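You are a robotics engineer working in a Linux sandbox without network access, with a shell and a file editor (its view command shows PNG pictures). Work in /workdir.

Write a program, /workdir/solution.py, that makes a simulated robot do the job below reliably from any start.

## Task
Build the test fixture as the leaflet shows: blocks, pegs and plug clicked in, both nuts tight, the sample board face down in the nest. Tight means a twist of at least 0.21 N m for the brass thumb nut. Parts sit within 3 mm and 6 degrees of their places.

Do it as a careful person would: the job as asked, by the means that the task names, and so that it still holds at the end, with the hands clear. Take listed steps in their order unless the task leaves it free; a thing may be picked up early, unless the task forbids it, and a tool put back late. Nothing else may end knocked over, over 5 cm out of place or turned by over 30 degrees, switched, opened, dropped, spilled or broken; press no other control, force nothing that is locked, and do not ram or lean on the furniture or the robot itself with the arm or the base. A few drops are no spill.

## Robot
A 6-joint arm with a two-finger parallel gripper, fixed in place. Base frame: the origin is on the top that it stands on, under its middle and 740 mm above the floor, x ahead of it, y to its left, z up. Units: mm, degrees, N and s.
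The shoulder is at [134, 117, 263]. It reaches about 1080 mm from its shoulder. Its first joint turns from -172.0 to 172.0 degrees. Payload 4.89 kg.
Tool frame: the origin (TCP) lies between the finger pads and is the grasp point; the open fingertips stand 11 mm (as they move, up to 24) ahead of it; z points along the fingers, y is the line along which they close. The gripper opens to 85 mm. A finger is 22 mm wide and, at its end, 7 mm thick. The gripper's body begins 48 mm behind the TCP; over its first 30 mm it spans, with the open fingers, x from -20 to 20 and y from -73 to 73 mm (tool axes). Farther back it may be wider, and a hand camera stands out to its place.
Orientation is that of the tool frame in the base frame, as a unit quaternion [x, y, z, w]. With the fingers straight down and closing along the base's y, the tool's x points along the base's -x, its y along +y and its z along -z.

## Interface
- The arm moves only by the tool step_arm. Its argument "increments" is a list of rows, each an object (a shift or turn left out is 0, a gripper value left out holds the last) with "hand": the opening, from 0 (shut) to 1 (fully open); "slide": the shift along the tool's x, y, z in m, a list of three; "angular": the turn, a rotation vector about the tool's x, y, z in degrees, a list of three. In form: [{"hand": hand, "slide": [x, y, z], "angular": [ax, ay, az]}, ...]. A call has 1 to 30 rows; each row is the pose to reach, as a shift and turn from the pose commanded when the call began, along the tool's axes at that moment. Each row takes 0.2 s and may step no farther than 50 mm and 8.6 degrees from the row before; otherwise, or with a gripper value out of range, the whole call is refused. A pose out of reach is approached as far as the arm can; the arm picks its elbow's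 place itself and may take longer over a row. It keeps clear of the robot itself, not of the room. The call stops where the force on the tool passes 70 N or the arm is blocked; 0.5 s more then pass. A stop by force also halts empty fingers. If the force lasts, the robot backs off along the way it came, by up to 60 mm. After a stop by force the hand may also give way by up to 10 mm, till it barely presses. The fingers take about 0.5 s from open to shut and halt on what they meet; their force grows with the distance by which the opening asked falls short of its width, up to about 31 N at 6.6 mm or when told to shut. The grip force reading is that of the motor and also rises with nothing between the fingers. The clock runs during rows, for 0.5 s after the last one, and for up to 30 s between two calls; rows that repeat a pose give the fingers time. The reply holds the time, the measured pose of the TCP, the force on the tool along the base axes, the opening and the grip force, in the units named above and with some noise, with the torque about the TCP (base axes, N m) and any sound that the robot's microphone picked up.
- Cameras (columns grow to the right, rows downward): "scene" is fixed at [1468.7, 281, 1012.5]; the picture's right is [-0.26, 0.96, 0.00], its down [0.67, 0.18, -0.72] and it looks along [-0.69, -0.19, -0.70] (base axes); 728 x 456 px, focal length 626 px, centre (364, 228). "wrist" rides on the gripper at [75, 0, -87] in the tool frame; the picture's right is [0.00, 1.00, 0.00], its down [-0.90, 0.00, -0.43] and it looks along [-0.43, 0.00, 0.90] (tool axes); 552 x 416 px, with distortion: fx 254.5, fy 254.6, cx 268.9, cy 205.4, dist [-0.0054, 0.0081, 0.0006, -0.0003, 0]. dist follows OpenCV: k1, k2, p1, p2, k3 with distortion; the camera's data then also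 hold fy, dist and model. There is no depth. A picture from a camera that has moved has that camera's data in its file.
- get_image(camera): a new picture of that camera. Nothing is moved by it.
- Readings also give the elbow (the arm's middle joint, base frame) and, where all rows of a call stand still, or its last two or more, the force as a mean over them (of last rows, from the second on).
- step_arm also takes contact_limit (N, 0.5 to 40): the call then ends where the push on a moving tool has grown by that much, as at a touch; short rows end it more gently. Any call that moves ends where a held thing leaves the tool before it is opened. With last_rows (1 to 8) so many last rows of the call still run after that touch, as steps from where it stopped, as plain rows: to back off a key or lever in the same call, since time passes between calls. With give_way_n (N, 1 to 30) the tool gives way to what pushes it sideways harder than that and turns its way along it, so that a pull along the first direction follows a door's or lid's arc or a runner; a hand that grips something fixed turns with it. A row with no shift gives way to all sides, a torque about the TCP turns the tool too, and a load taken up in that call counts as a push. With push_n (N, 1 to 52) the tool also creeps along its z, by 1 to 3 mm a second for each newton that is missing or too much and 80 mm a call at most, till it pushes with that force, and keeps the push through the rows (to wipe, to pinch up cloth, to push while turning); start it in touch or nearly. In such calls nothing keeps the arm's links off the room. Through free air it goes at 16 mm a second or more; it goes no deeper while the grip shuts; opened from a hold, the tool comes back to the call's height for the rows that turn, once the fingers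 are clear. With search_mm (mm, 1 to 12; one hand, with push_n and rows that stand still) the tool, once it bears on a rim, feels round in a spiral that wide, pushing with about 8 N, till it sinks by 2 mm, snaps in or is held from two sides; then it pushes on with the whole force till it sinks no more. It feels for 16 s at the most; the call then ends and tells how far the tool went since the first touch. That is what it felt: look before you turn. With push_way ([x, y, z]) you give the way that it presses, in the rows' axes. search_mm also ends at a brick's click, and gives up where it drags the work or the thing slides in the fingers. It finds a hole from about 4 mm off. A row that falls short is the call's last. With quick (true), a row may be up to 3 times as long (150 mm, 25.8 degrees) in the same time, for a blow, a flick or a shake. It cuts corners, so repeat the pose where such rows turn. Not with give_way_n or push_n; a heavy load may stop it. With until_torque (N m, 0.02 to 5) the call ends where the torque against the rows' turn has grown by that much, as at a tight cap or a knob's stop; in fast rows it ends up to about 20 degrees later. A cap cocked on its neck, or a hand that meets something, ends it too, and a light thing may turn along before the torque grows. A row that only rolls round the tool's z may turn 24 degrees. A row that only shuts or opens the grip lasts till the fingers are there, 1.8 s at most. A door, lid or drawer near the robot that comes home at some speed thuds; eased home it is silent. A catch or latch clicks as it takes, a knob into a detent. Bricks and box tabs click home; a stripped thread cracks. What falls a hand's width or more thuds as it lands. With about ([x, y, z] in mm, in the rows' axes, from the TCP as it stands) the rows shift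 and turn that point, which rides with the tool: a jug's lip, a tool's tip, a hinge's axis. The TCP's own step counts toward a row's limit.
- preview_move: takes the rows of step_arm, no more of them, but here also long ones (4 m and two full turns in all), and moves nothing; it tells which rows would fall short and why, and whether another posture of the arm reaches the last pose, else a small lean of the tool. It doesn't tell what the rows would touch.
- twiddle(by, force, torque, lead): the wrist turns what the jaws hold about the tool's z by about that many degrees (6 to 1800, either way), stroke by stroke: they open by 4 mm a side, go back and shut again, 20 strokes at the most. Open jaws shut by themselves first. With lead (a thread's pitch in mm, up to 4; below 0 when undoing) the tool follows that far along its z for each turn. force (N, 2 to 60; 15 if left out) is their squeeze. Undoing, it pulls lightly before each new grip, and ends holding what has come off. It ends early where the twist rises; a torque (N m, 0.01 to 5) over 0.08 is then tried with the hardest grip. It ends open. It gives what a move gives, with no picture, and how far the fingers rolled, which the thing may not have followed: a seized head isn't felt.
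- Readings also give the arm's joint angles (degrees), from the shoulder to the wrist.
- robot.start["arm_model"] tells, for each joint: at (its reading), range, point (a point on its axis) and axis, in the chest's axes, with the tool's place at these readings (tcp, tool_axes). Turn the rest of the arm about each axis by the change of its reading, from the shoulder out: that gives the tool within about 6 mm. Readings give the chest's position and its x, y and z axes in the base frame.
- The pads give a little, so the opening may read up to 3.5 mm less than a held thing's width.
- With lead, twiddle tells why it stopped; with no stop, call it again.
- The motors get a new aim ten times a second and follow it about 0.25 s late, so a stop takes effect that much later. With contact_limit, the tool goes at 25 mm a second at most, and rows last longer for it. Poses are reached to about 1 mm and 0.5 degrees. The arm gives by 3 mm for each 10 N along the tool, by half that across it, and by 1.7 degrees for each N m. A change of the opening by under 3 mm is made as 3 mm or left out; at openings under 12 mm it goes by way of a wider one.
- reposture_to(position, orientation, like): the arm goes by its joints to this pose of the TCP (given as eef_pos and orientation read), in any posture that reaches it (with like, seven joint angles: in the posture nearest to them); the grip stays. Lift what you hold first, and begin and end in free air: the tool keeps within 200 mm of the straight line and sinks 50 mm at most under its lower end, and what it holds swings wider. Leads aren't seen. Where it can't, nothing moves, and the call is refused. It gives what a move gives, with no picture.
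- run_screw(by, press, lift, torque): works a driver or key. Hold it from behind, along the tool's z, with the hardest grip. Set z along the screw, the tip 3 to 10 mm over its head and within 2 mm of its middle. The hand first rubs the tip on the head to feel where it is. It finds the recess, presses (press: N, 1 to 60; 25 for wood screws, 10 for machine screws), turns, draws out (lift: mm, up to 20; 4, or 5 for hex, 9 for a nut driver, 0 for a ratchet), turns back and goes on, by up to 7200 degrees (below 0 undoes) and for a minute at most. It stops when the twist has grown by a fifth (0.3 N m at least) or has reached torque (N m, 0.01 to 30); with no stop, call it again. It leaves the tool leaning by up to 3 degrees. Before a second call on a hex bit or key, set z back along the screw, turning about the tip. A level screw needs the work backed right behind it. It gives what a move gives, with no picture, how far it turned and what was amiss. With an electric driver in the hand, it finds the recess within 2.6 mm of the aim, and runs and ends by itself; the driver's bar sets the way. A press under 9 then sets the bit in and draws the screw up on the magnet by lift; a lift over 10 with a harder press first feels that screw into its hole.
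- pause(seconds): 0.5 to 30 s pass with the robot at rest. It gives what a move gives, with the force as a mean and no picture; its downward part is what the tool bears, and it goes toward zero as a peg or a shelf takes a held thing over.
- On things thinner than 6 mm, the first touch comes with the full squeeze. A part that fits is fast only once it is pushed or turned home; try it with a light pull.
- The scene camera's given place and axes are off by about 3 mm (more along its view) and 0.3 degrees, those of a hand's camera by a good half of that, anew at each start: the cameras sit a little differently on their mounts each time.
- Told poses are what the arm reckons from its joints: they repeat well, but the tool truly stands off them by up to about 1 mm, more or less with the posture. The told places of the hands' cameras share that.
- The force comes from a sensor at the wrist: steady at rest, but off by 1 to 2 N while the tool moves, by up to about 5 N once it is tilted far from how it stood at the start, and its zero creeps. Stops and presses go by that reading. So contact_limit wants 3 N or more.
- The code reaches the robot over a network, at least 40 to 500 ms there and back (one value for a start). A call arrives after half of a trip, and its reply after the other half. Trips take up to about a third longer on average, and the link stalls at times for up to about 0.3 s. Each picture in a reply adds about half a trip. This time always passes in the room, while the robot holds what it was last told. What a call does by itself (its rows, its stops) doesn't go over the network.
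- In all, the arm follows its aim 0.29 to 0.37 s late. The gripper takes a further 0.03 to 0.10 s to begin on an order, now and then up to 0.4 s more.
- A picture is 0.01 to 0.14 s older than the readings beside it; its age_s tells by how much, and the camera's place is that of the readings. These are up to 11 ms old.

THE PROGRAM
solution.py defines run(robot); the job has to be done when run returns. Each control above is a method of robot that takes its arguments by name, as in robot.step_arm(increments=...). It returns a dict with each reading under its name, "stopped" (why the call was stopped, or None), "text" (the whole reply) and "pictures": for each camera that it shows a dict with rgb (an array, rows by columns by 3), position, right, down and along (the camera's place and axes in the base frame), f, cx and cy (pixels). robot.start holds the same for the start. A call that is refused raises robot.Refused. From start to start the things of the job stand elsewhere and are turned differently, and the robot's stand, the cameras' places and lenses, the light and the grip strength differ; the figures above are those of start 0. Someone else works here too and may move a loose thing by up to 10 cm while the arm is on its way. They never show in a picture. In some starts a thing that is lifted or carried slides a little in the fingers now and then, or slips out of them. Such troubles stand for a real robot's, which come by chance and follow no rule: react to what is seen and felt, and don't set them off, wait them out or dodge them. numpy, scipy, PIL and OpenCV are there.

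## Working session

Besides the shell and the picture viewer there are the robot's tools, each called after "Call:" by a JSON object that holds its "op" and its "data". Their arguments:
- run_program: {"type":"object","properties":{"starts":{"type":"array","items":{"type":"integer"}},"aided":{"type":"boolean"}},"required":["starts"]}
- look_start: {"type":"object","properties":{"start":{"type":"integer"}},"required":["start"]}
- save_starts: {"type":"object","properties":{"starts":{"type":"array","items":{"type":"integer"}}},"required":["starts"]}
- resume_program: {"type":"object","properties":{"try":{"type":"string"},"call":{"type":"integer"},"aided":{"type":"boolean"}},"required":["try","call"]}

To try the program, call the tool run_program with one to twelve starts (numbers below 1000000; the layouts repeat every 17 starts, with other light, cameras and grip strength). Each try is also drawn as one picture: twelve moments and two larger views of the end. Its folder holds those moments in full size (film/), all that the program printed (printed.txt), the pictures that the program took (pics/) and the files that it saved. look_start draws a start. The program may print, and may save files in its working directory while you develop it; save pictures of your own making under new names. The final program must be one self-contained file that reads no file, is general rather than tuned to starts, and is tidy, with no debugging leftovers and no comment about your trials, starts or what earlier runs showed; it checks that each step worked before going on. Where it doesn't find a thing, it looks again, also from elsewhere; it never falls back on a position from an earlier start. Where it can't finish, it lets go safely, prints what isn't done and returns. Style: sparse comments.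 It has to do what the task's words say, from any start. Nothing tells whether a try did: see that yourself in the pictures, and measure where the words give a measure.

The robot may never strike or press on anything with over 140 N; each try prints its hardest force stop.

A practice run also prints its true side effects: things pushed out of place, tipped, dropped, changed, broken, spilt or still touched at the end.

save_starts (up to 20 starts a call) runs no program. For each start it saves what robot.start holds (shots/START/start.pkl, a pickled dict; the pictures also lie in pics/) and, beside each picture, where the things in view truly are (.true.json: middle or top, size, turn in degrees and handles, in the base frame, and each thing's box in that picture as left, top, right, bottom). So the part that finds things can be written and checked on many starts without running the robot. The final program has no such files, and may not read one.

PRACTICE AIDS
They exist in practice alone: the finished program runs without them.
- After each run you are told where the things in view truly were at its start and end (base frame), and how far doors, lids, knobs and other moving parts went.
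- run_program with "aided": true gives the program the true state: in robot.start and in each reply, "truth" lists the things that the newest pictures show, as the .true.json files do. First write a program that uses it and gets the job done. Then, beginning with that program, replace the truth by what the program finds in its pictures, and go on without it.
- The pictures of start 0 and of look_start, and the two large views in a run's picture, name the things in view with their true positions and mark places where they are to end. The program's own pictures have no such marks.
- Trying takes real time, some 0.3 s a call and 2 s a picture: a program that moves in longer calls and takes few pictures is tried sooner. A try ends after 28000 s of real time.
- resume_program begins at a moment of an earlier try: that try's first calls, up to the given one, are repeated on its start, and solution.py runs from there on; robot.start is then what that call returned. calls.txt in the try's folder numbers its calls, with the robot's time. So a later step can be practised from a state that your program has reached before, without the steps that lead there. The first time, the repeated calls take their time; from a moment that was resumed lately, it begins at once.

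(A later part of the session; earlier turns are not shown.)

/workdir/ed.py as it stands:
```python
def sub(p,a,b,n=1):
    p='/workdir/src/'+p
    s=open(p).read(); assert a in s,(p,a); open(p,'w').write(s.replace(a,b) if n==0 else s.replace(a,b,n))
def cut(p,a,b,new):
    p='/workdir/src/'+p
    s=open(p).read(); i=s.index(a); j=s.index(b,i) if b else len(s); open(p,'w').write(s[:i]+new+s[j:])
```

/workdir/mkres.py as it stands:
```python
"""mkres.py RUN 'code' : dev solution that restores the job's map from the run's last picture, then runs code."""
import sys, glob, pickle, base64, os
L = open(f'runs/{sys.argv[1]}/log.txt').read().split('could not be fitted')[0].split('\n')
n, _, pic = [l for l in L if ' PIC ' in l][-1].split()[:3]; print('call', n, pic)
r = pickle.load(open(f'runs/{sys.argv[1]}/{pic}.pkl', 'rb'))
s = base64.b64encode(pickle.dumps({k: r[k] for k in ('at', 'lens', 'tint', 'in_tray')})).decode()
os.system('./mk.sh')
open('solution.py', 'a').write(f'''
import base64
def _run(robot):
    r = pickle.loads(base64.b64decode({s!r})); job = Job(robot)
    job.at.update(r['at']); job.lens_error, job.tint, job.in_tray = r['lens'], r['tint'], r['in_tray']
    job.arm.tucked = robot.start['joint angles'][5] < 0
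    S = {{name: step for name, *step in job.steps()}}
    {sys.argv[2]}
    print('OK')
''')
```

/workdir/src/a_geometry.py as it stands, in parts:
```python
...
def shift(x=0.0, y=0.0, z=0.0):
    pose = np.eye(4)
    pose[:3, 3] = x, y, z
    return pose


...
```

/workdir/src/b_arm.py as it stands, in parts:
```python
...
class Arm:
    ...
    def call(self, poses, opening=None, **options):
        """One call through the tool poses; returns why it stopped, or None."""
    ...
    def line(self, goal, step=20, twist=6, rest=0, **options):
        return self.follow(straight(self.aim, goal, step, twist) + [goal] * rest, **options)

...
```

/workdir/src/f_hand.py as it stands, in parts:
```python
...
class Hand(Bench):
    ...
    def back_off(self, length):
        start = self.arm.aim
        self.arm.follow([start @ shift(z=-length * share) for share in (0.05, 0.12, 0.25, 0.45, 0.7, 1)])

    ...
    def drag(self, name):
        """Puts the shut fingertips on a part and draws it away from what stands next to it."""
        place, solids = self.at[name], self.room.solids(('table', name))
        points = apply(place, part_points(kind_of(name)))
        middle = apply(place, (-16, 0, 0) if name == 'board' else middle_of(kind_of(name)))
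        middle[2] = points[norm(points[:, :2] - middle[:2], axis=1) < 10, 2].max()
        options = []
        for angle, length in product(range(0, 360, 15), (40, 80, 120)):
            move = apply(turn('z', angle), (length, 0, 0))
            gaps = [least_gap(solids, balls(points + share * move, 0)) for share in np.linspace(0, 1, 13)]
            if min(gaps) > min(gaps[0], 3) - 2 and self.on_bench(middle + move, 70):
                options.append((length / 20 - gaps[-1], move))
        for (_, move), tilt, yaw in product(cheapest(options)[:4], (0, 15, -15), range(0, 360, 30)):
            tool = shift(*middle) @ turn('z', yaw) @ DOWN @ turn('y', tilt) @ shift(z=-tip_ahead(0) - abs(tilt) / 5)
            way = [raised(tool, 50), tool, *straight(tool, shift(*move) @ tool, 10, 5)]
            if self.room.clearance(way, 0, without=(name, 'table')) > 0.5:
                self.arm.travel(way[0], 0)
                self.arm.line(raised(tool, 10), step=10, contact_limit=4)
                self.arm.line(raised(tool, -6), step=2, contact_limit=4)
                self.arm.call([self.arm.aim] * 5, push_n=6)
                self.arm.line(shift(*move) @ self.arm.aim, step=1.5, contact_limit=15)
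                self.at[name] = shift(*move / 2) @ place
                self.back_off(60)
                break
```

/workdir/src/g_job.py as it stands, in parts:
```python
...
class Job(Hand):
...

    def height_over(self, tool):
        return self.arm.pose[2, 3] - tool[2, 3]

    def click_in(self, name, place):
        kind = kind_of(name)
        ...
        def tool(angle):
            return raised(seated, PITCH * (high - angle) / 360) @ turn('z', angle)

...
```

```bash
cd /workdir; d=$(ls runs | tail -1); grep -h "POSE\|push_n\|limit': 15" runs/$d/log.txt | sed 's/order<//; s/<make_room//; s/tq \[[^]]*\]//' | cut -c1-150
```

```text
POSE board 3 q1.81 [365. -65.   5.] tilt 0 err [-0.2 -0.2 -3.8] true tilt 5 12s
13 t311 drag 5 {'push_n': 6} [358.4, -79.1, 31.6] F [-0.2, 0.5, 4.6]  o 0.0 g 30.6 
14 t317 drag 28 {'contact_limit': 15} [337.8, -114.7, 30.3] F [0.4, 1.4, 0.3]  o 0.0 g 30.5 
15 t323 drag 28 {'contact_limit': 15} [317.3, -150.9, 30.4] F [-0.1, 0.4, -0.3]  o 0.0 g 30.3 
16 t329 drag 25 {'contact_limit': 15} [298.9, -182.7, 30.2] F [-0.5, 0.6, 0.3]  o 0.0 g 29.7 
POSE board 3 q1.83 [363. -68.   5.] tilt 0 err [-0.7  0.  -1.8] true tilt 3 11s
38 t406 drag 5 {'push_n': 6} [357.8, -82.9, 30.4] F [-1.6, 0.9, 7.5]  o 0.0 g 30.2 
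39 t413 drag 28 {'contact_limit': 15} [336.7, -118.9, 29.0] F [0.3, 0.3, -0.2]  o 0.0 g 30.4 
40 t419 drag 28 {'contact_limit': 15} [315.9, -155.3, 28.9] F [0.4, 1.2, 1.1]  o 0.0 g 30.4 
41 t425 drag 24 {'contact_limit': 15} [297.9, -186.4, 28.8] F [-0.2, 0.9, 0.2]  o 0.0 g 30.0 
POSE board 3 q1.95 [357. -78.   5.] tilt 0 err [-0.1 -0.4  0.2] true tilt 0 10s
63 t502 drag 5 {'push_n': 6} [350.7, -93.5, 28.9] F [-1.1, 1.1, 6.3]  o 0.0 g 28.8 
64 t505 drag 27 {'contact_limit': 15} [346.3, -109.4, 28.8] F [-1.1, -0.1, 4.5]  o 0.0 g 29.3 stopped in row 14: the force on the tool changed by as m
POSE board 3 q1.97 [352. -94.   5.] tilt 0 err [-0.2  0.3  0.2] true tilt 0 10s
78 t558 drag 5 {'push_n': 6} [345.2, -108.5, 28.9] F [-0.4, 1.5, 4.0]  o 0.0 g 29.0 
79 t561 drag 28 {'contact_limit': 15} [336.7, -123.1, 28.9] F [-1.9, 1.0, 5.1]  o 0.0 g 30.2 stopped in row 14: the force on the tool changed by as mu
POSE board 3 q1.98 [ 343. -107.    5.] tilt 0 err [ 0.2 -0.5  0.2] true tilt 0 11s
93 t614 drag 5 {'push_n': 6} [337.0, -122.3, 28.8] F [-1.3, 1.2, 4.4]  o 0.0 g 29.1 
94 t616 drag 28 {'contact_limit': 15} [333.0, -129.6, 28.9] F [-1.7, 1.3, 7.4]  o 0.0 g 29.2 stopped in row 8: the force on the tool changed by as muc
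POSE board 3 q1.96 [ 338. -113.    5.] tilt 0 err [-0.5 -0.3  0.2] true tilt 0 10s
117 t698 drag 5 {'push_n': 6} [339.0, -127.9, 31.0] F [-2.3, 1.4, 7.0]  o 0.0 g 29.2 
118 t705 drag 28 {'contact_limit': 15} [310.0, -157.3, 30.9] F [1.2, 3.1, 6.2]  o 0.0 g 28.7 
119 t711 drag 28 {'contact_limit': 15} [279.9, -186.5, 30.9] F [1.9, 2.2, 6.7]  o 0.0 g 29.2 
120 t717 drag 24 {'contact_limit': 15} [254.7, -212.4, 30.9] F [1.3, 1.4, 3.7]  o 0.0 g 29.1 
```

```bash
cd /workdir; cat > /tmp/e1.py <<'EOF'
from ed import *
cut('f_hand.py', """                self.arm.call([self.arm.aim] * 5, push_n=6)""", None, """                for _ in range(round(norm(move) / 13)):
                    self.arm.call([self.arm.aim] * 4, push_n=5)
                    if self.height_over(tool) < points[:, 2].min() - middle[2] + 2:
                        break
                    self.arm.line(shift(*move * 13 / norm(move)) @ self.arm.aim, step=1.5, contact_limit=15)
                self.at[name] = shift(*(self.arm.pose - tool)[:2, 3] / 2) @ place
                self.back_off(60)
                break

    def height_over(self, tool):
        return self.arm.pose[2, 3] - tool[2, 3]
""")
sub('g_job.py', """    def height_over(self, tool):
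        return self.arm.pose[2, 3] - tool[2, 3]

""", "")
EOF
python /tmp/e1.py; python mkres.py 043_start114 "job.at.pop('board',0); job.last_seen['board']=np.array([365,-65,10.]); job.attempt('board')"
```

```text
call 65 020_look_
```

Call:
{"op": "resume_program", "data": {"try": "043_start114", "call": 65, "aided": true}}

```text
start 114: the program ran to its end; ended at 577 s after 87 calls; force stops 1, the hardest at 70 N; side effects: none; picture: runs/050_start114/film.png
truly, at the start (base frame, mm): nest plate middle [651.0, 398.0, 16.0], turned 50.0 degrees; green spring middle [711.0, 247.0, 19.0], turned 27.0 degrees; green spring middle [746.0, 265.0, 19.0], turned 27.0 degrees; green spring middle [782.0, 283.0, 19.0], turned 27.0 degrees; green spring middle [818.0, 301.0, 19.0], turned 27.0 degrees; sample board middle [271.0, -79.0, 19.0], turned -61.0 degrees; red probe block middle [393.0, -177.0, 23.0], turned 64.0 degrees; yellow probe block middle [427.0, -109.0, 23.0], turned 64.0 degrees; blue probe block middle [359.0, -245.0, 23.0], turned 64.0 degrees; coil coupler middle [376.0, -211.0, 19.0], turned 64.0 degrees; brass thumb nut middle [882.0, 277.0, 21.0], turned 27.0 degrees; brass thumb nut middle [860.0, 322.0, 21.0], turned 27.0 degrees; white guide peg middle [733.0, 202.0, 18.0], turned 27.0 degrees; white guide peg middle [769.0, 220.0, 18.0], turned 27.0 degrees; white guide peg middle [805.0, 238.0, 18.0], turned 27.0 degrees; white guide peg middle [840.0, 256.0, 18.0], turned 27.0 degrees
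truly, at the end (base frame, mm): nest plate middle [651.0, 398.0, 16.0], turned 50.0 degrees; green spring middle [711.0, 247.0, 19.0], turned 27.0 degrees; green spring middle [746.0, 265.0, 19.0], turned 27.0 degrees; green spring middle [782.0, 283.0, 19.0], turned 27.0 degrees; green spring middle [818.0, 301.0, 19.0], turned 27.0 degrees; sample board middle [333.0, -58.0, 5.0], turned -36.0 degrees; red probe block middle [393.0, -177.0, 23.0], turned 64.0 degrees; yellow probe block middle [427.0, -109.0, 23.0], turned 64.0 degrees; blue probe block middle [359.0, -245.0, 23.0], turned 64.0 degrees; coil coupler middle [376.0, -211.0, 19.0], turned 64.0 degrees; brass thumb nut middle [882.0, 277.0, 21.0], turned 27.0 degrees; brass thumb nut middle [860.0, 322.0, 21.0], turned 27.0 degrees; white guide peg middle [733.0, 202.0, 18.0], turned 27.0 degrees; white guide peg middle [769.0, 220.0, 18.0], turned 27.0 degrees; white guide peg middle [805.0, 238.0, 18.0], turned 27.0 degrees; white guide peg middle [840.0, 256.0, 18.0], turned 27.0 degrees
<run_path>.Trouble: the board could not be fitted
```

```bash
cd /workdir; d=$(ls runs | tail -1); grep -h "POSE\|limit': 15" runs/$d/log.txt | sed "s/order<//; s/<make_room//; s/tq \[[^]]*\]//; s/{'contact_limit': 15}//; s/o 0.0 g [0-9.]*//" | cut -c1-90
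```

```text
POSE board 3 q1.81 [365. -65.   5.] tilt 0 err [ 0.  -0.1 -3.8] true tilt 5 13s
14 t314 drag 9  [352.6, -90.1, 30.5] F [-0.3, 0.8, 0.0]   
16 t318 drag 9  [345.2, -101.6, 28.9] F [-0.4, 0.6, 0.6]   
18 t322 drag 9  [341.9, -108.2, 29.1] F [1.5, -1.2, 2.1]   stopped in row 7: the force on 
20 t325 drag 9  [342.3, -108.6, 29.0] F [2.0, -1.5, 7.1]   stopped in row 2: the force on 
22 t328 drag 9  [342.6, -108.5, 28.5] F [2.6, -1.1, 8.0]   stopped in row 2: the force on 
24 t331 drag 9  [340.3, -112.3, 28.9] F [1.3, -0.3, 6.0]   stopped in row 6: the force on 
26 t333 drag 9  [339.8, -112.4, 29.0] F [0.0, 0.2, -1.4]   stopped in row 1: the force on 
28 t337 drag 9  [333.2, -123.9, 28.2] F [0.0, 0.8, 0.5]   
POSE board 3 q1.99 [333. -58.   5.] tilt 0 err [-0.3  0.4  0.2] true tilt 0 12s
POSE board 3 q1.98 [333. -57.   5.] tilt 0 err [-0.1  0.5  0.2] true tilt 0 10s
POSE board 3 q1.97 [333. -58.   5.] tilt 0 err [-0.2  0.4  0.2] true tilt 0 11s
POSE board 3 q2.00 [333. -57.   5.] tilt 0 err [-0.2  0.6  0.2] true tilt 0 10s
POSE board 3 q1.98 [333. -57.   5.] tilt 0 err [-0.2  0.7  0.2] true tilt 0 12s
POSE board 3 q1.96 [333. -58.   5.] tilt 0 err [-0.1  0.5  0.2] true tilt 0 13s
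```

```bash
cd /workdir && ls && wc -l src/*.py && cat mk.sh && cat src/f_hand.py
```

```text
bases.pkl
cal0.npy
cases.pkl
cases2.pkl
dev.py
devlib.py
drops.py
ed.py
final_035.py
final_037.py
final_042.py
held.py
layouts.py
lf.py
lg.sh
m1.py
m2.py
m3.py
mk.sh
mkcases.py
mkres.py
mock.py
pics
pl.py
runs
sheet.py
shots
sm.sh
solution.py
src
src_bak27
src_bak28
src_bak35
src_bak36
start0
t1.py
t10.py
t11.py
t12.py
t13.py
t14.py
t15.py
t16.py
t17.py
t18.py
t19.py
t2.py
t20.py
t21.py
t22.py
t23.py
t24.py
t25.py
t26.py
t27.py
t28.py
t29.py
t3.py
t4.py
t5.py
t6.py
t7.py
t8.py
t9.py
v
   347 src/a_geometry.py
   138 src/b_arm.py
   263 src/c_eye.py
   112 src/d_find.py
   177 src/d_pose.py
   261 src/e_bench.py
    51 src/ex1.py
    13 src/ex10.py
    64 src/ex11.py
    33 src/ex12.py
    15 src/ex13.py
    32 src/ex14.py
    25 src/ex15.py
    28 src/ex2.py
    37 src/ex3.py
    36 src/ex4.py
    29 src/ex5.py
    26 src/ex6.py
    23 src/ex7.py
    21 src/ex8.py
    37 src/ex9.py
   223 src/f_hand.py
   344 src/g_job.py
   159 src/lib0.py
   121 src/z_dev.py
  2615 total
#!/bin/sh
cd /workdir; cat src/[a-y]_*.py > solution.py
if [ "$1" != final ]; then cat src/z_dev.py >> solution.py; sed -i "s/^            print(f'Stopped: {trouble}.')/            log(traceback.format_exc()); print(f'Stopped: {trouble}.')/" solution.py; fi
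python -m pyflakes solution.py 2>/dev/null | grep -v redefinition; python -c "import ast;ast.parse(open('solution.py').read())"


# ---------------------------------------------------------------- taking and putting down

# width across the jaws, and height of the fingertips over the part's seat
HOLDS = {'red': (44, 2), 'yellow': (44, 2), 'blue': (44, 2), 'coupler': (32, 2), 'plug': (34, 10),
         'peg': (14, 2), 'spring': (16, 9), 'nut': (27.5, 4), 'plate': (14, 16)}
WAYS_ROUND = {'peg': range(0, 360, 90), 'spring': range(0, 360, 30), 'nut': range(0, 360, 30)}


class Grip:
    """A tool pose in a part's frame, with the middle of the fingertips `depth` beyond the point `tips`."""

    def __init__(self, width, tips, yaw=0.0, tilt=0.0, depth=0.0, cost=0.0, aside=0.0):
        self.width, self.cost = width, cost
        self.tool = shift(*tips) @ turn('z', yaw) @ DOWN @ turn('y', tilt) @ shift(aside, 0, depth - tip_ahead(width))

    def suits(self, pose):
        """Whether the hand comes from above and stays over the table for a part in this pose."""
        tool, hand = pose @ self.tool, hand_balls(round(self.width))
        return (tool[2, 2] < -0.45 and abs(tool[2, 1]) < 0.6
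                and (hand[:, :3] @ tool[2, :3] + tool[2, 3] - hand[:, 3]).min() > 0.7)


def upright_grips(kind):
    """The ways to take an upright part from above."""
    width, height = HOLDS[kind]
    if kind == 'plate':
        return [Grip(width, (-50, 0, height), yaw, tilt, cost=abs(tilt))
                for yaw in (90, -90) for tilt in (0, 10, -10, 20, -20)]
    offsets = (0,) if kind in ('spring', 'nut') else (0, 1.5, -1.5, 3, -3, 4.5, -4.5)
    tilts = (0,) if kind == 'nut' else (0, 8, -8, 16, -16, 25, -25)
    return [Grip(width, apply(turn('z', yaw), (offset, 0, height + 11 * abs(np.sin(np.radians(tilt))))), yaw, tilt,
                 cost=abs(tilt) + abs(offset))
            for yaw, offset, tilt in product(WAYS_ROUND.get(kind, (0, 180)), offsets, tilts)]


def board_grips():
    """Across the board's wide part, or from its label end to its notch where it stands out over the rest."""
    across = [Grip(56, (x, 0, 0), yaw, tilt, depth, abs(wrap(tilt, 180)) / 5 + abs(x + 27) / 4 + 2 * (6 - depth))
              for x, yaw, tilt, depth in product((-27, -15, -3), (0, 180), range(-180, 180, 10), (6, 4, 2.5, 1))]
    along = [Grip(51.5, (-16.3, -21, -1), 90 * side, -tilt * side, cost=5 + tilt / 5)
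             for side in (1, -1) for tilt in (15, 22, 30, 38)]
    points = part_points('board')
    return [grip for grip in across + along if apply(inv(grip.tool), points)[:, 2].min() > -42]


@lru_cache(maxsize=None)
def all_grips(kind):
    """The ways to take a part by its body from any side."""
    if kind in ('plate', 'board'):
        return board_grips() if kind == 'board' else upright_grips(kind)
    _, _, z0, z1, lx, ly, round_ = SHAPES[kind][0]
    ways = product(range(0, 360, 30 if round_ else 90), range(0, 360, 10), (5, 3, 1, -1), (0, 3, -3, 6, -6, 8, -8))
    return [Grip(lx if yaw % 180 else ly, (0, 0, (z0 + z1) / 2), yaw, tilt, depth, abs(aside) / 3 - depth, aside)
            for yaw, tilt, depth, aside in ways]


def way_in(tool, length=70):
    return [tool @ shift(z=-back) for back in (0, length / 4, length / 2, length)]


class Hand(Bench):
    """Takes parts, carries them and puts them down."""

    def __init__(self, robot):
        super().__init__(robot)
        self.held = self.grip = self.in_hand = None
        self.taken_from = {}

    def plan(self, name, grips, goals):
        """The cheapest grip that is clear at the part and at one of the goals, that goal, and the wrist's posture."""
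        place = self.at[name]
        options = [(grip.cost + 30 * tucked + self.arm.effort(place @ grip.tool, tucked=tucked) / 100, grip, tucked)
                   for grip, tucked in product(grips, (False, True))]
        best, choice = -0.5, None
        for _, grip, tucked in cheapest(options):
            at_part = self.clear(name, place, grip, 10, tucked, best)
            if at_part <= best + 0.1:
                continue
            efforts = np.array([self.arm.effort(place @ grip.tool, goal @ grip.tool, tucked=tucked) for goal in goals])
            for k in np.argsort(efforts)[:min(16, np.isfinite(efforts).sum())]:
                gap = min(at_part, self.clear(name, goals[k], grip, 6, tucked, best))
                if gap > best + 0.1:
                    best, choice = gap, (grip, goals[k], tucked)
                if gap > 0.8:
                    return choice
        if choice is None:
            raise Cramped(f'no room to take the {name}')
        return choice

    def clear(self, name, place, grip, slack, tucked, least=-0.5):
        """The hand's least gap on its way to a part and up with it; stops early below `least`."""
        tool = place @ grip.tool
        gap = self.room.clearance([tool], grip.width + slack, None, (name,), tucked)
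        if gap <= least:
            return gap
        return min(gap, self.room.clearance(way_in(tool)[1:], grip.width + slack, None, (name,), tucked),
                   self.room.clearance([tool, raised(tool, 70)], grip.width - 2, None, (name,), tucked))

    def fetch(self, name, grips, goals):
        """Looks at a part from close by, takes it and lifts it; returns the goal that suits the grip."""
        for _ in range(5):
            grip, goal, tucked = self.plan(name, grips, goals)
            before = self.at[name]
            self.arm.travel(way_in(before @ grip.tool)[-1], grip.width + 12, tucked)
            if not self.confirm(name, self.snap()):
                raise Lost(f'the {name} is not where it was')
            if apart(before, self.at[name]) < 8 and self.clear(name, self.at[name], grip, 10, tucked) > -0.5:
                break
        else:
            raise Lost(f'the {name} does not stay in one place')
        self.take(name, grip)
        start = self.arm.aim
        self.arm.follow([raised(start, dz) for dz in (3, 6, 10, 14, 20, 30, 45, 60, 70)])
        return goal

    def take(self, name, grip):
        tool = self.at[name] @ grip.tool
        self.arm.line(tool @ shift(z=-32), opening=grip.width + 10)
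        self.arm.settle(tool, contact_limit=8)
        if not self.arm.grasp(grip.width):
            self.arm.set_opening(max(self.arm.opening, grip.width) + 10)
            raise Lost(f'the {name} was not gripped')
        off = between(tool, self.arm.pose)
        self.held, self.grip = name, grip
        self.taken_from.setdefault(name, []).append(self.at.pop(name))
        self.in_hand = inv(grip.tool @ shift(off[0], 0, off[2]) @ turn('y', off[4]))
        self.arm.load = balls(apply(self.in_hand, part_points(kind_of(name))), 0)
        self.in_tray.pop(name, None)

    def let_go(self, place=None, slack=10, back=70):
        if self.held:
            self.at[self.held] = self.arm.pose @ self.in_hand if place is None else place
        self.held = self.arm.load = None
        self.arm.set_opening(self.arm.opening + slack)
        self.back_off(back)

    def back_off(self, length):
        start = self.arm.aim
        self.arm.follow([start @ shift(z=-length * share) for share in (0.05, 0.12, 0.25, 0.45, 0.7, 1)])

    def carry(self, goal, above):
        """Brings the held part over its goal; returns the tool's pose for the part at the goal."""
        tool = goal @ inv(self.in_hand)
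        self.arm.travel(raised(tool, above), tucked=self.arm.tucked)
        return tool

    def set_down(self, goal):
        tool = self.carry(goal, 30)
        if not self.arm.line(raised(tool, 10), step=5, contact_limit=6):
            self.arm.line(raised(tool, -8), step=2, contact_limit=4)
        self.let_go(goal)

    def free_places(self, name, stance):
        """Poses for a part in this stance on bare table; one on its side has its top to the table's edge."""
        kind, base = kind_of(name), self.at['base']
        radius = norm(apply(stance, part_points(kind))[:, :2], axis=1).max()
        grid = np.array(list(product(range(-330, 331, 30), range(-140, 86, 25), [10.0])))
        room = distances(apply(base, grid), *self.room.solids(('table', name))).min(axis=0) - radius
        merit = np.where(room > 12, np.minimum(room, 55) - norm(grid[:, :2] - (0, -125), axis=1) / 12, -np.inf)
        if name in self.at:
            merit[norm((apply(base, grid) - self.at[name][:3, 3])[:, :2], axis=1) < 35] = -np.inf
        top, places = stance[:2, 2], []
        yaws = range(0, 360, 30) if norm(top) < 0.5 else np.arange(-130, -49, 20) - np.degrees(np.arctan2(*top[::-1]))
        while len(places) < 4 * len(yaws) and merit.max() > -np.inf:
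            spot = grid[np.argmax(merit)]
            handy = any(self.room.clearance([base @ flat(*spot[:2], yaw, 30) @ DOWN], 50, without=(name,)) > 2
                        for yaw in range(0, 360, 90))
            places += [base @ flat(*spot[:2], yaw) @ stance for yaw in yaws if handy]
            merit[norm(grid - spot, axis=1) < (70 if handy else 1)] = -np.inf
        return places

    def put_aside(self):
        """Sets the held part down on a free spot, or else where it came from."""
        name, grip, tucked = self.held, self.grip, self.arm.tucked
        origin = self.taken_from[name][0 if name == 'plate' else -1]
        stance = min(stances(kind_of(name)), key=lambda stance: slant(stance, origin))
        places = [(self.arm.effort(at @ grip.tool, tucked=tucked), at) for at in self.free_places(name, stance)]
        free = (at for _, at in cheapest(places) if self.clear(name, at, grip, 10, tucked) > 0)
        self.set_down(next(free, origin))
        self.forget(name)

    def regrasp(self, name, wanted):
        """Moves a part to a free spot, in the first of the wanted stances that one grip can give it."""
        grips = [grip for grip in all_grips(kind_of(name)) if grip.suits(self.at[name])]
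        for stance in wanted:
            with suppress(Cramped):
                suited = [grip for grip in grips if grip.suits(stance)]
                self.set_down(self.fetch(name, suited, self.free_places(name, stance)))
                return self.forget(name)
        raise Cramped(f'no room to take the {name}')

    def drag(self, name):
        """Puts the shut fingertips on a part and draws it away from what stands next to it."""
        place, solids = self.at[name], self.room.solids(('table', name))
        points = apply(place, part_points(kind_of(name)))
        middle = apply(place, (-16, 0, 0) if name == 'board' else middle_of(kind_of(name)))
        middle[2] = points[norm(points[:, :2] - middle[:2], axis=1) < 10, 2].max()
        options = []
        for angle, length in product(range(0, 360, 15), (40, 80, 120)):
            move = apply(turn('z', angle), (length, 0, 0))
            gaps = [least_gap(solids, balls(points + share * move, 0)) for share in np.linspace(0, 1, 13)]
            if min(gaps) > min(gaps[0], 3) - 2 and self.on_bench(middle + move, 70):
                options.append((length / 20 - gaps[-1], move))
        for (_, move), tilt, yaw in product(cheapest(options)[:4], (0, 15, -15), range(0, 360, 30)):
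            tool = shift(*middle) @ turn('z', yaw) @ DOWN @ turn('y', tilt) @ shift(z=-tip_ahead(0) - abs(tilt) / 5)
            way = [raised(tool, 50), tool, *straight(tool, shift(*move) @ tool, 10, 5)]
            if self.room.clearance(way, 0, without=(name, 'table')) > 0.5:
                self.arm.travel(way[0], 0)
                self.arm.line(raised(tool, 10), step=10, contact_limit=4)
                self.arm.line(raised(tool, -6), step=2, contact_limit=4)
                for _ in range(round(norm(move) / 13)):
                    self.arm.call([self.arm.aim] * 4, push_n=5)
                    if self.height_over(tool) < points[:, 2].min() - middle[2] + 2:
                        break
                    self.arm.line(shift(*move * 13 / norm(move)) @ self.arm.aim, step=1.5, contact_limit=15)
                self.at[name] = shift(*(self.arm.pose - tool)[:2, 3] / 2) @ place
                self.back_off(60)
                break

    def height_over(self, tool):
        return self.arm.pose[2, 3] - tool[2, 3]
```

```bash
cd /workdir && cat src/g_job.py
```

```text
# ---------------------------------------------------------------- the job

PITCH, THREAD_TURN = 1.25, 2100
TIGHT, TIGHT_ENOUGH = 0.38, 0.24


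class Job(Hand):
    def __init__(self, robot):
        super().__init__(robot)
        self.leaflet_home, self.done, self.turned = None, [], 0.0

    def push(self, force, search):
        down = self.arm.aim[2, :3] * -1
        options = {'push_way': down.tolist()} if down[2] < 0.999 else {}
        if search:
            options['search_mm'] = search
        self.arm.call([self.arm.aim] * 3, push_n=force, **options)

    def click_in(self, name, place):
        kind = kind_of(name)
        ways = [place @ turn('z', yaw) for yaw in WAYS_ROUND.get(kind, (0, 180))]
        if kind != 'peg':
            ways = [min(ways, key=lambda way: abs(wrap(yaw_of(way) - yaw_of(self.at[name]))))]
        goal = self.fetch(name, upright_grips(kind), ways)
        for search, force in ((3, 30), (5, 36), (7, 42)):
            tool = self.carry(goal, 30)
            self.arm.settle(raised(tool, TONGUE + 7), contact_limit=10)
            self.push(force, search)
            if self.arm.heard('snap') and self.height_over(tool) < 7:
                self.let_go(goal, 6)
                return
            self.arm.line(raised(self.arm.aim, 25), step=5)
        raise Trouble(f'the {name} did not click in')

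    def lower(self, goal, start, enough, force, searches=(0, 2, 3, 5, 0)):
        """Lowers the held part over posts or between guides, feeling for the way if it lands on them."""
        name, tool = self.held, self.carry(goal, start + 15)
        if not self.arm.line(raised(tool, start), step=5, contact_limit=max(force, 6)):
            self.arm.settle(raised(tool, start))
        for search in searches:
            self.arm.line(shift(*self.arm.aim[:2, 3] - tool[:2, 3], -3) @ tool, step=4, contact_limit=force)
            if self.height_over(tool) < enough:
                self.let_go(goal, 8)
                if not (self.confirm(name, self.snap()) and self.sits(name, goal)):
                    raise Lost(f'the {name} does not sit in its place')
                return
            if search:
                self.push(max(force, 5), search)
        self.arm.line(raised(self.arm.aim, start + 15 - self.height_over(tool)), step=5)
        raise Trouble(f'the {name} did not go down')

    def thread_on(self, name, place, *lowering):
        """Lowers a spring or the plate over the posts."""
        kind = kind_of(name)
        ways = [place @ turn('z', yaw) for yaw in WAYS_ROUND.get(kind, (0,))]
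        self.lower(self.fetch(name, upright_grips(kind), ways), *lowering)

    def screw_on(self, name, place):
        goal = self.fetch(name, upright_grips('nut'), [place @ turn('z', yaw) for yaw in WAYS_ROUND['nut']])
        tool = self.carry(goal, 35)
        self.arm.settle(raised(tool, 19), contact_limit=8)
        self.push(6, 2)
        if self.height_over(tool) > 13:
            raise Trouble(f'the {name} did not find its post')
        self.at[name], self.held, self.arm.load, self.turned = goal, None, None, 0.0
        seated = flat(*self.arm.pose[:2, 3], 0, tool[2, 3]) @ DOWN
        for _ in range(3):
            with suppress(Trouble):
                self.tighten(name, seated @ turn('z', -self.arm.joints(seated)[5]))
                if self.turned < 0.6 * THREAD_TURN:
                    break
                return self.let_go()
        raise (Stuck if self.turned > 360 else Lost)(f'the {name} does not run down and get tight')

    def tighten(self, name, seated):
        """Turns the nut down in strokes; `seated` is the tool on the tight nut, its last joint at 0."""
        def tool(angle):
            return raised(seated, PITCH * (high - angle) / 360) @ turn('z', angle)

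        def free(angle):
            gap = self.room.clearance([seated @ turn('z', angle)], width + 10, None, (name,), self.arm.tucked)
            return abs(angle) < 170 and gap > 1

        width, twists, zero = HOLDS['nut'][0], None, None
        low = high = roll = self.arm.joints(self.arm.aim)[5]
        while free(low - 5):
            low -= 5
        while free(high + 5):
            high += 5
        for _ in range(300):
            if self.turned > 2 * THREAD_TURN or high - low < 30:
                break
            if zero is None or high - roll < (30 if twists is None else 6):
                self.arm.set_opening(width + 10)
                zero = self.arm.torque[2]
                if apart(self.arm.aim, self.arm.pose) > 1:
                    self.arm.aim = self.arm.pose
                self.arm.follow([tool(angle) for angle in np.linspace(roll, low, 17)] + [tool(low)])
                zero = (zero + self.arm.torque[2]) / 2
                if not self.arm.grasp(width):
                    break
                roll = self.arm.joints(self.arm.aim)[5]
            if twists is None:
                angles = np.linspace(roll, high, int(abs(high - roll) / 16) + 2)
                if self.arm.call([tool(angle) for angle in angles], until_torque=0.15):
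                    twists = []
            else:
                self.arm.call([tool(roll + 3.5)] * 2)
                twists.append(self.arm.torque[2] - zero)
            before, roll = roll, self.arm.joints(self.arm.aim)[5]
            self.turned += roll - before
            # a weak grip rides over the nut's facets; the peaks of the twist then tell how tight it is
            if twists and (twists[-1] > TIGHT or len(twists) > 36 and sorted(twists)[-3] > TIGHT_ENOUGH):
                return
            if twists and len(twists) > 20 and max(twists) < 0.12:
                twists = None
        raise Trouble(f'the {name} does not get tight')

    # ------------------------------------------------------------ the sample board

    def free_edge(self, grip):
        """A pose for the board on the base, its wide end over the front edge, where the grip can reach it."""
        solids, points = self.room.solids(('base', 'board')), part_points('board')
        for x in (-18, 10, -45, 40, 108):
            edge = self.at['base'] @ flat(x, -65.5, 90, BASE_TOP + 2)
            if (least_gap(solids, balls(np.vstack([apply(raised(edge, dz), points) for dz in (0, 22)]), 0)) > 1
                    and self.room.clearance(way_in(edge @ grip.tool, 45), 68, without=('board',)) > -1):
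                return edge
        raise Stuck('no room to turn the board over')

    def flip_board(self, name):
        """Sets the board on the base's edge, takes it from the side and lays it on the table face down."""
        grip = Grip(56, (-28, 0, 0), 180, 76, 11)
        edge = self.free_edge(grip)
        grips = [other for other in all_grips(name) if other.suits(self.at[name]) and other.suits(edge)]
        self.set_down(raised(self.fetch(name, grips, [raised(edge, 7)]), -7))
        for _ in range(3):
            before = self.at[name]
            self.arm.travel(before @ grip.tool @ shift(z=-45), 68)
            if not self.confirm(name, self.snap()):
                raise Lost('the board is not at the edge')
            if apart(before, self.at[name]) < 5:
                break
        self.take(name, grip)
        self.arm.line(raised(self.arm.aim, 80), step=12)
        arc, resting = self.lay_down_arc()
        self.arm.travel(raised(arc[0], 40))
        self.arm.settle(raised(arc[0], 6), contact_limit=6)
        self.arm.follow(arc + arc[-1:])
        self.let_go(resting, 12)
        if not self.confirm(name, self.look(resting[:3, 3], 190)):
            raise Lost('the board does not lie face down')

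    def lay_down_arc(self):
        """Tool poses that set the coil end on a free spot and pivot the board flat between the fingers."""
        pivot = apply(self.in_hand, (-28, 0, 0))
        options = []
        for x, y, heading in product(range(-90, 91, 30), (-125, -140), range(0, 360, 15)):
            spot = self.at['base'] @ flat(x, y, heading)
            resting = spot @ FACE_DOWN
            boards = [spot @ shift(38, 0, 7) @ turn('y', lean) @ shift(-38) @ turn('x', 180)
                      for lean in np.linspace(45, 9, 20)]
            first = boards[0] @ inv(self.in_hand)
            arc = [shift(*apply(board, (-28, 0, 0))) @ rotation(first) @ turn('y', swing) @ shift(*-pivot)
                   for board, swing in zip(boards, np.linspace(0, 18, 20))]
            options.append((self.arm.effort(first, arc[-1]) / 20 + abs(x) / 30 + abs(y + 125) / 5, arc, resting))
        solids = self.room.solids(('table',))
        for _, arc, resting in cheapest(options):
            way = [raised(arc[0], 40), arc[0], *way_in(arc[-1])]
            if (least_gap(solids, balls(apply(resting, part_points('board')), 0)) > 16
                    and self.room.clearance(way, 68, without=('table',)) > 8):
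                return arc, resting
        raise Trouble('no room to lay the board down')

    def lay_in_nest(self, name, nest):
        grips = [Grip(56, (-3, 0, 0), yaw, 180 + tilt, depth, abs(tilt) / 10 - depth)
                 for yaw, tilt, depth in product((0, 180), (5, -5, 20, -20), (4.5, 4, 3.5, 3, 2))]
        self.lower(self.fetch(name, grips, [nest]), 22, 5.5, 3, (2, 3, 5, 0))

    # ------------------------------------------------------------ the leaflet

    def leaflet_spot(self):
        """The nearest place to its own that the leaflet can be carried to and where the shoulder passes it."""
        base, now, home = self.at['base'], self.at['leaflet'], self.leaflet_home
        foot = apply(inv(EASEL), oblong(420, 192, 4, 0, 0, 96, spacing=15)[:, :3])
        points = np.vstack([part_points('leaflet', 25), foot])
        solids = self.room.solids(('table', 'leaflet'))

        def gap(pose):
            return least_gap(solids, balls(apply(pose, points), 0))

        steps = product(range(-40, 181, 20), range(-40, 181, 20), range(-30, 16, 5))
        for dx, dy, yaw in sorted(steps, key=lambda step: norm(np.array(step) * (1, 1, 3))):
            middle = home[:3, 3] + base[:3, :3] @ (dx, dy, 0)
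            goal = shift(*middle) @ turn('z', yaw) @ rotation(home)
            if (apply(inv(base) @ goal, foot)[:, 1].max() < 470 and shoulder_gap(goal) > 18 and gap(goal) > 25
                    and all(gap(pose) > min(gap(now) - 2, 3) for pose in straight(now, goal, 20, 5))):
                return goal
        raise Trouble('no room for the leaflet')

    def move_leaflet(self, goal):
        """Takes the leaflet by its top edge and carries it just over the table."""
        place = self.at['leaflet']
        grips = [(abs(tilt) + self.arm.effort(place @ hold, goal @ hold) / 100, hold)
                 for yaw, tilt in product((0, 180), (0, 15, -15, 30, -30))
                 for hold in [shift(0, 300, -3) @ turn('x', -90) @ Grip(6, (0, 0, -22), yaw, tilt).tool]]
        for _, hold in cheapest(grips):
            if self.room.clearance(way_in(place @ hold, 90) + way_in(goal @ hold, 90), 50, without=('leaflet',)) > 15:
                break
        else:
            raise Trouble('the leaflet is out of reach')
        self.arm.travel(place @ hold @ shift(z=-90), 50)
        self.arm.line(place @ hold @ shift(z=-45))
        self.arm.settle(place @ hold, contact_limit=5)
        self.arm.set_opening(0)
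        if 1 < self.arm.opening < 14:
            for target, options in ((raised(self.arm.aim, 7), {'step': 2}),
                                    (raised(goal @ hold, 7), {'step': 5, 'twist': 1, 'contact_limit': 8})):
                if self.arm.opening > 1:
                    self.arm.line(target, **options)
            self.arm.line(raised(self.arm.aim, (place @ hold - self.arm.aim)[2, 3]), step=2, rest=1, contact_limit=8)
            self.at['leaflet'] = self.arm.pose @ inv(hold)
        self.let_go(slack=47, back=90)

    def clear_leaflet(self):
        """Moves the leaflet back a little where the arm's shoulder would brush it."""
        for _ in range(4):
            if shoulder_gap(self.at['leaflet']) > 3:
                return
            if self.leaflet_home is None:
                self.leaflet_home = self.at['leaflet']
            self.move_leaflet(self.leaflet_spot())
            self.see_leaflet()
        raise Trouble('the leaflet stays in the way')

    def return_leaflet(self):
        for _ in range(4):
            self.see_leaflet()
            if apart(self.at['leaflet'], self.leaflet_home) < 20:
                return
            self.move_leaflet(self.leaflet_home)
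        raise Trouble('the leaflet may not be back in its place')

    # ------------------------------------------------------------ the whole

    def steps(self):
        """The leaflet's steps in order: the part, how it is fitted, and its place."""
        base = self.at['base']
        plate = base @ shift(NEST_X, 0, BASE_TOP + SPRING_HIGH)
        slot = {name: base @ shift(x, y, BASE_TOP) for name, (x, y, _, _) in SLOTS.items()}
        steps = [(name, self.click_in, slot[name]) for name in ('red', 'yellow', 'blue', 'coupler')]
        steps += [(f'spring {k + 1}', self.thread_on, base @ shift(*post, BASE_TOP), 57, 8, 6)
                  for k, post in enumerate(sorted(THREADED + PLAIN))]
        steps += [('plate', self.thread_on, plate, 40, 9, 8)]
        steps += [(f'nut {k + 1}', self.screw_on, base @ shift(*post, plate[2, 3] + PLATE_THICK))
                  for k, post in enumerate(THREADED)]
        steps += [(f'peg {k + 1}', self.click_in, plate @ shift(*socket, PLATE_THICK))
                  for k, socket in enumerate(SOCKETS)]
        return steps + [('plug', self.click_in, slot['plug']),
                        ('board', self.lay_in_nest, plate @ shift(z=PLATE_THICK + 7) @ turn('x', 180))]

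    def attempt(self, name, step=None, place=None, *arguments, cramped=0):
        """Does a step; where it goes wrong, the part is put down or found, set right and taken again.

        Without a step, the part is only brought the right way up.
        """
        wanted = stances(kind_of(name))
        for _ in range(18):
            try:
                if self.held:
                    self.put_aside()
                if name not in self.at:
                    self.locate(name, place)
                if step in (self.thread_on, self.lay_in_nest) and self.sits(name, place):
                    return None
                if not cramped and (name == 'plate' or slant(self.at[name], wanted[0]) < 1):
                    return step and step(name, place, *arguments)
                if cramped > 1 and (step or name == 'board'):
                    self.make_room(name)
                elif name == 'board' and not cramped and self.at[name][2, 2] > -0.3:
                    self.flip_board(name)
                else:
                    self.regrasp(name, wanted)
                cramped = 0
            except Stuck:
                raise
            except Cramped:
                cramped += 1
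            except Trouble as trouble:
                self.recover(name, trouble)
        raise Trouble(f'the {name} could not be fitted')

    def recover(self, name, trouble):
        if self.held and isinstance(trouble, Lost):
            self.at[name] = raised(self.arm.pose @ self.in_hand, 10 - (self.arm.pose @ self.in_hand)[2, 3])
            self.held = self.arm.load = None
        if not self.held and self.arm.aim[2, 3] < 160:
            self.back_off(50)
        if name in self.at and not self.holder_moved(name):
            self.forget(name)

    def make_room(self, name):
        """Stands the nearest loose part aside, or else draws the part into the open."""
        near = [other for other in self.at if kind_of(other) in CORES and other not in (name, *self.done)
                and apart(self.at[other], self.at[name]) < 55]
        if near:
            other = min(near, key=lambda other: apart(self.at[other], self.at[name]))
            self.attempt(other, cramped=1)
        else:
            self.drag(name)
        self.forget(name)

    def build(self):
        far = self.first_look()
        self.clear_leaflet()
        self.find_kit(self.measure_base(far))
        self.attempt('board')
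        for name, *step in self.steps():
            self.attempt(name, *step)
            self.done.append(name)

    def leave(self):
        """Puts down what is still held, moves the hand clear and puts the leaflet back."""
        if self.held:
            with suppress(Trouble):
                self.put_aside()
        if self.held or self.arm.aim[2, 3] < 190:
            self.let_go()
        if self.leaflet_home is not None:
            self.return_leaflet()


def run(robot):
    job = Job(robot)
    for stage in (job.build, job.leave):
        try:
            stage()
        except Exception as trouble:
            print(f'Stopped: {trouble}.')
    parts = (*POCKETS['block tray'], *POCKETS['spring tray'], 'plate', 'board')
    missing = [name for name in parts if name not in job.done]
    print('Not fitted: ' + ', '.join(missing) if missing else 'The fixture is built.')
```

```bash
cd /workdir && ls runs | tail -30 && ls runs/046* runs/049* && cat src/b_arm.py && cat sm.sh lg.sh mkres.py
```

```text
041_start222
042_start224
042_start225
042_start226
042_start227
042_start228
042_start229
042_start230
042_start231
042_start232
042_start233
042_start234
042_start235
043_start103
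043_start106
043_start107
043_start110
043_start112
043_start114
043_start115
043_start117
043_start118
043_start120
044_start114
045_start114
046_start114
047_start114
048_start120
049_start114
050_start114
runs/046_start114:
001_look_.pkl
001_look_.png
002_look_.pkl
002_look_.png
003_look_.pkl
003_look_.png
004_look_.pkl
004_look_.png
005_look_.pkl
005_look_.png
006_look_.pkl
006_look_.png
007_look_.pkl
007_look_.png
008_look_.pkl
008_look_.png
009_look_.pkl
009_look_.png
010_look_.pkl
010_look_.png
011_look_.pkl
011_look_.png
012_look_.pkl
012_look_.png
013_look_.pkl
013_look_.png
014_look_.pkl
014_look_.png
015_look_.pkl
015_look_.png
016_fetch_.pkl
016_fetch_.png
017_set_down_board.pkl
017_set_down_board.png
018_flip_board_.pkl
018_flip_board_.png
019_look_.pkl
019_look_.png
calls.txt
film
film.png
log.txt
pics
printed.txt
solution.py

runs/049_start114:
001_look_.pkl
001_look_.png
002_look_.pkl
002_look_.png
003_look_.pkl
003_look_.png
004_look_.pkl
004_look_.png
005_look_.pkl
005_look_.png
006_look_.pkl
006_look_.png
007_look_.pkl
007_look_.png
008_look_.pkl
008_look_.png
009_look_.pkl
009_look_.png
010_look_.pkl
010_look_.png
011_look_.pkl
011_look_.png
012_look_.pkl
012_look_.png
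013_look_.pkl
013_look_.png
014_look_.pkl
014_look_.png
015_look_.pkl
015_look_.png
016_look_.pkl
016_look_.png
017_look_.pkl
017_look_.png
018_look_.pkl
018_look_.png
019_look_.pkl
019_look_.png
020_look_.pkl
020_look_.png
021_look_.pkl
021_look_.png
022_look_.pkl
022_look_.png
023_look_.pkl
023_look_.png
024_look_.pkl
024_look_.png
025_look_.pkl
025_look_.png
026_look_.pkl
026_look_.png
027_look_.pkl
027_look_.png
calls.txt
film
film.png
log.txt
pics
printed.txt
solution.py


# ---------------------------------------------------------------- moving

class Arm:
    def __init__(self, robot, room):
        self.robot, self.room = robot, room
        self.load, self.tucked = None, False
        self.take(robot.start)
        self.aim = self.pose

    def take(self, reply):
        self.reply = reply
        self.pose = shift(*reply['eef_pos'])
        self.pose[:3, :3] = Rotation.from_quat(reply['orientation']).as_matrix()
        self.opening = reply['opening']
        self.force, self.torque = np.array(reply['wrist_force']), np.array(reply['torque'])

    def order(self, control, **arguments):
        try:
            self.take(control(**arguments))
        except self.robot.Refused as refusal:
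            raise Trouble(f'the robot refused: {refusal}') from None

    def heard(self, word):
        return any(word in line for line in self.reply['text'].split('\n') if 'heard' in line)

    def call(self, poses, opening=None, **options):
        """One call through the tool poses; returns why it stopped, or None."""
        rows = [{'slide': (move[:3] / 1000).tolist(), 'angular': move[3:].tolist()}
                for move in (between(self.aim, pose) for pose in poses)]
        if opening is not None:
            for row, width in zip(rows, np.broadcast_to(opening, len(rows))):
                row['hand'] = float(np.clip(width / 85, 0, 1))
        before = self.opening
        self.order(self.robot.step_arm, increments=rows, **options)
        text, stopped = self.reply['text'], self.reply['stopped']
        off = between(poses[-1], self.pose)
        if not stopped and 'out of reach' in text:
            stopped = 'out of reach'
        astray = norm(off[:3]) > 4 or norm(off[3:]) > 2
        self.aim = self.pose if stopped or astray or 'commanded pose' in text or 'push_n' in options else poses[-1]
        if self.load is not None and opening is None and (self.opening < before - 4 or 'left' in (stopped or '')):
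            raise Lost('it left the fingers')
        if stopped and 'passed its limit' in stopped:
            raise Bump('the hand ran into something')
        return stopped

    def follow(self, poses, opening=None, **options):
        for k in range(0, len(poses), 28):
            stopped = self.call(poses[k:k + 28], opening, **options)
            if stopped:
                return stopped
        return None

    def line(self, goal, step=20, twist=6, rest=0, **options):
        return self.follow(straight(self.aim, goal, step, twist) + [goal] * rest, **options)

    def settle(self, goal, **options):
        """Goes straight to the goal and takes out what is left of the error."""
        if self.line(goal, step=12, rest=1, **options):
            raise Trouble('something is in the way')
        for _ in range(3):
            off = between(goal, self.pose)
            if np.abs(self.pose[:3, 3] - goal[:3, 3]).max() < 0.62 and np.abs(off[3:]).max() < 0.45:
                break
            self.aim = self.pose
            self.line(goal, rest=1)

    def set_opening(self, opening):
        self.call([self.aim], opening)

    def grasp(self, width):
        """Shuts the fingers gently; True if they then hold something of this width."""
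        self.call([self.aim] * 3, [width + 3, max(width - 0.5, 12.5), 0])
        return -4 < self.opening - width < 2.5

    def route(self, goal, opening):
        """Tool poses to the goal through free air: up, across by the joints, and down."""
        def clear(poses):
            return self.room.clearance(poses, opening, self.load, tucked=self.tucked)

        start, best, found = self.aim, -99, None
        need = min(2, clear([start]) - 1, clear([goal]) - 1)
        for lift, bow in product((0, 25, 50, 90, 140, 200, 280), (0, 40)):
            level = min(start[2, 3], goal[2, 3]) + lift
            first, last = (raised(end, max(0, level - end[2, 3])) for end in (start, goal))
            q0, q1 = self.joints(first), self.joints(last)
            if q0 is None or q1 is None:
                continue
            up, across, down = straight(start, first, 25, 8), self.sweep(q0, q1, bow), straight(last, goal, 25, 8)
            gap = clear(across) if min(pose[2, 3] for pose in across) > level - lift * 0.6 - 12 else -99
            if gap >= need and gap - lift / 100 > best and clear(up + down) >= need:
                best, found = gap - lift / 100, up + [first] * (len(up) > 1) + across + [last] * (len(down) > 1) + down
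                if gap >= 14:
                    break
        return found

    @staticmethod
    def sweep(q0, q1, bow):
        count = int(np.abs(q1 - q0).max() / 7) + 2
        while True:
            way = [raised(forward(q0 + t * (q1 - q0))[0], bow * np.sin(np.pi * t)) for t in np.linspace(0, 1, count)]
            steps = np.array([between(a, b) for a, b in zip(way, way[1:])])
            if norm(steps[:, :3], axis=1).max() <= 34 and norm(steps[:, 3:], axis=1).max() <= 7.5:
                return way[1:]
            count += 1 + count // 5

    def travel(self, goal, opening=None, tucked=False):
        if tucked != self.tucked:
            self.turn_wrist_over(opening)
        way = self.route(goal, max(self.opening, opening or 0))
        if way is None:
            raise Trouble('no free way')
        stopped = self.follow(way + [goal], opening)
        if stopped:
            raise Trouble(stopped)

    def turn_wrist_over(self, opening):
        """Changes between the outward and the tucked wrist, high over the bench and with an empty hand."""
        now = self.joints(self.aim)
        before = np.array([now[0], 5, 100, 15, np.copysign(24, now[4]), now[5] / 2])
        after = before * (1, 1, 1, 1, -1, 1)
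        self.travel(forward(before)[0], opening, self.tucked)
        goal = forward(after)[0]
        self.order(self.robot.reposture_to, position=goal[:3, 3].tolist(), like=np.insert(after, 2, 0).tolist(),
                   orientation=Rotation.from_matrix(goal[:3, :3]).as_quat().tolist())
        self.aim, self.tucked = self.pose, self.reply['joint angles'][5] < 0

    def joints(self, pose):
        return inverse(pose, self.tucked)

    def effort(self, *poses, tucked=False):
        """The joint travel through the poses in degrees, endless at or near full stretch."""
        joints = [self.joints(self.aim)] + [inverse(pose, tucked) for pose in poses]
        if not all(in_range(q) and q[2] > 24 for q in joints[1:]):
            return np.inf
        return sum(np.abs(b - a).max() for a, b in zip(joints, joints[1:]) if a is not None)
#!/bin/sh
for d in runs/$1_*; do echo "== $d $(tail -2 $d/printed.txt | tr '\n' ' ')"; grep -h "FORCED FALL\|TROUBLE\|POSE" $d/log.txt | grep -v "'forced'\|no place to look" | sed 's/FORCED //; s/TROUBLE //; s/ err \[.*\] true/ true/; s/<thread_on//; s/ [0-9]*s$//' | cut -c1-${2:-90} | tr '\n' '|'; echo; done
#!/bin/sh
grep -v "^ *File\|^    [^ ]\|^     *[~^]*$" runs/$1/log.txt | sed 's/; the commanded pose now.*//; s/the force on the tool changed by as much as was asked/TOUCH/; s/contact_limit/cl/; s/<flip_board//; s/<board_to_edge//; s/<turn_board_over//; s/set_opening/so/; s/, /,/g; s/joints allow a turn[^]]*]//' | cut -c1-${2:-200}
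"""mkres.py RUN 'code' : dev solution that restores the job's map from the run's last picture, then runs code."""
import sys, glob, pickle, base64, os
L = open(f'runs/{sys.argv[1]}/log.txt').read().split('could not be fitted')[0].split('\n')
n, _, pic = [l for l in L if ' PIC ' in l][-1].split()[:3]; print('call', n, pic)
r = pickle.load(open(f'runs/{sys.argv[1]}/{pic}.pkl', 'rb'))
s = base64.b64encode(pickle.dumps({k: r[k] for k in ('at', 'lens', 'tint', 'in_tray')})).decode()
os.system('./mk.sh')
open('solution.py', 'a').write(f'''
import base64
def _run(robot):
    r = pickle.loads(base64.b64decode({s!r})); job = Job(robot)
    job.at.update(r['at']); job.lens_error, job.tint, job.in_tray = r['lens'], r['tint'], r['in_tray']
    job.arm.tucked = robot.start['joint angles'][5] < 0
    S = {{name: step for name, *step in job.steps()}}
    {sys.argv[2]}
    print('OK')
''')
```

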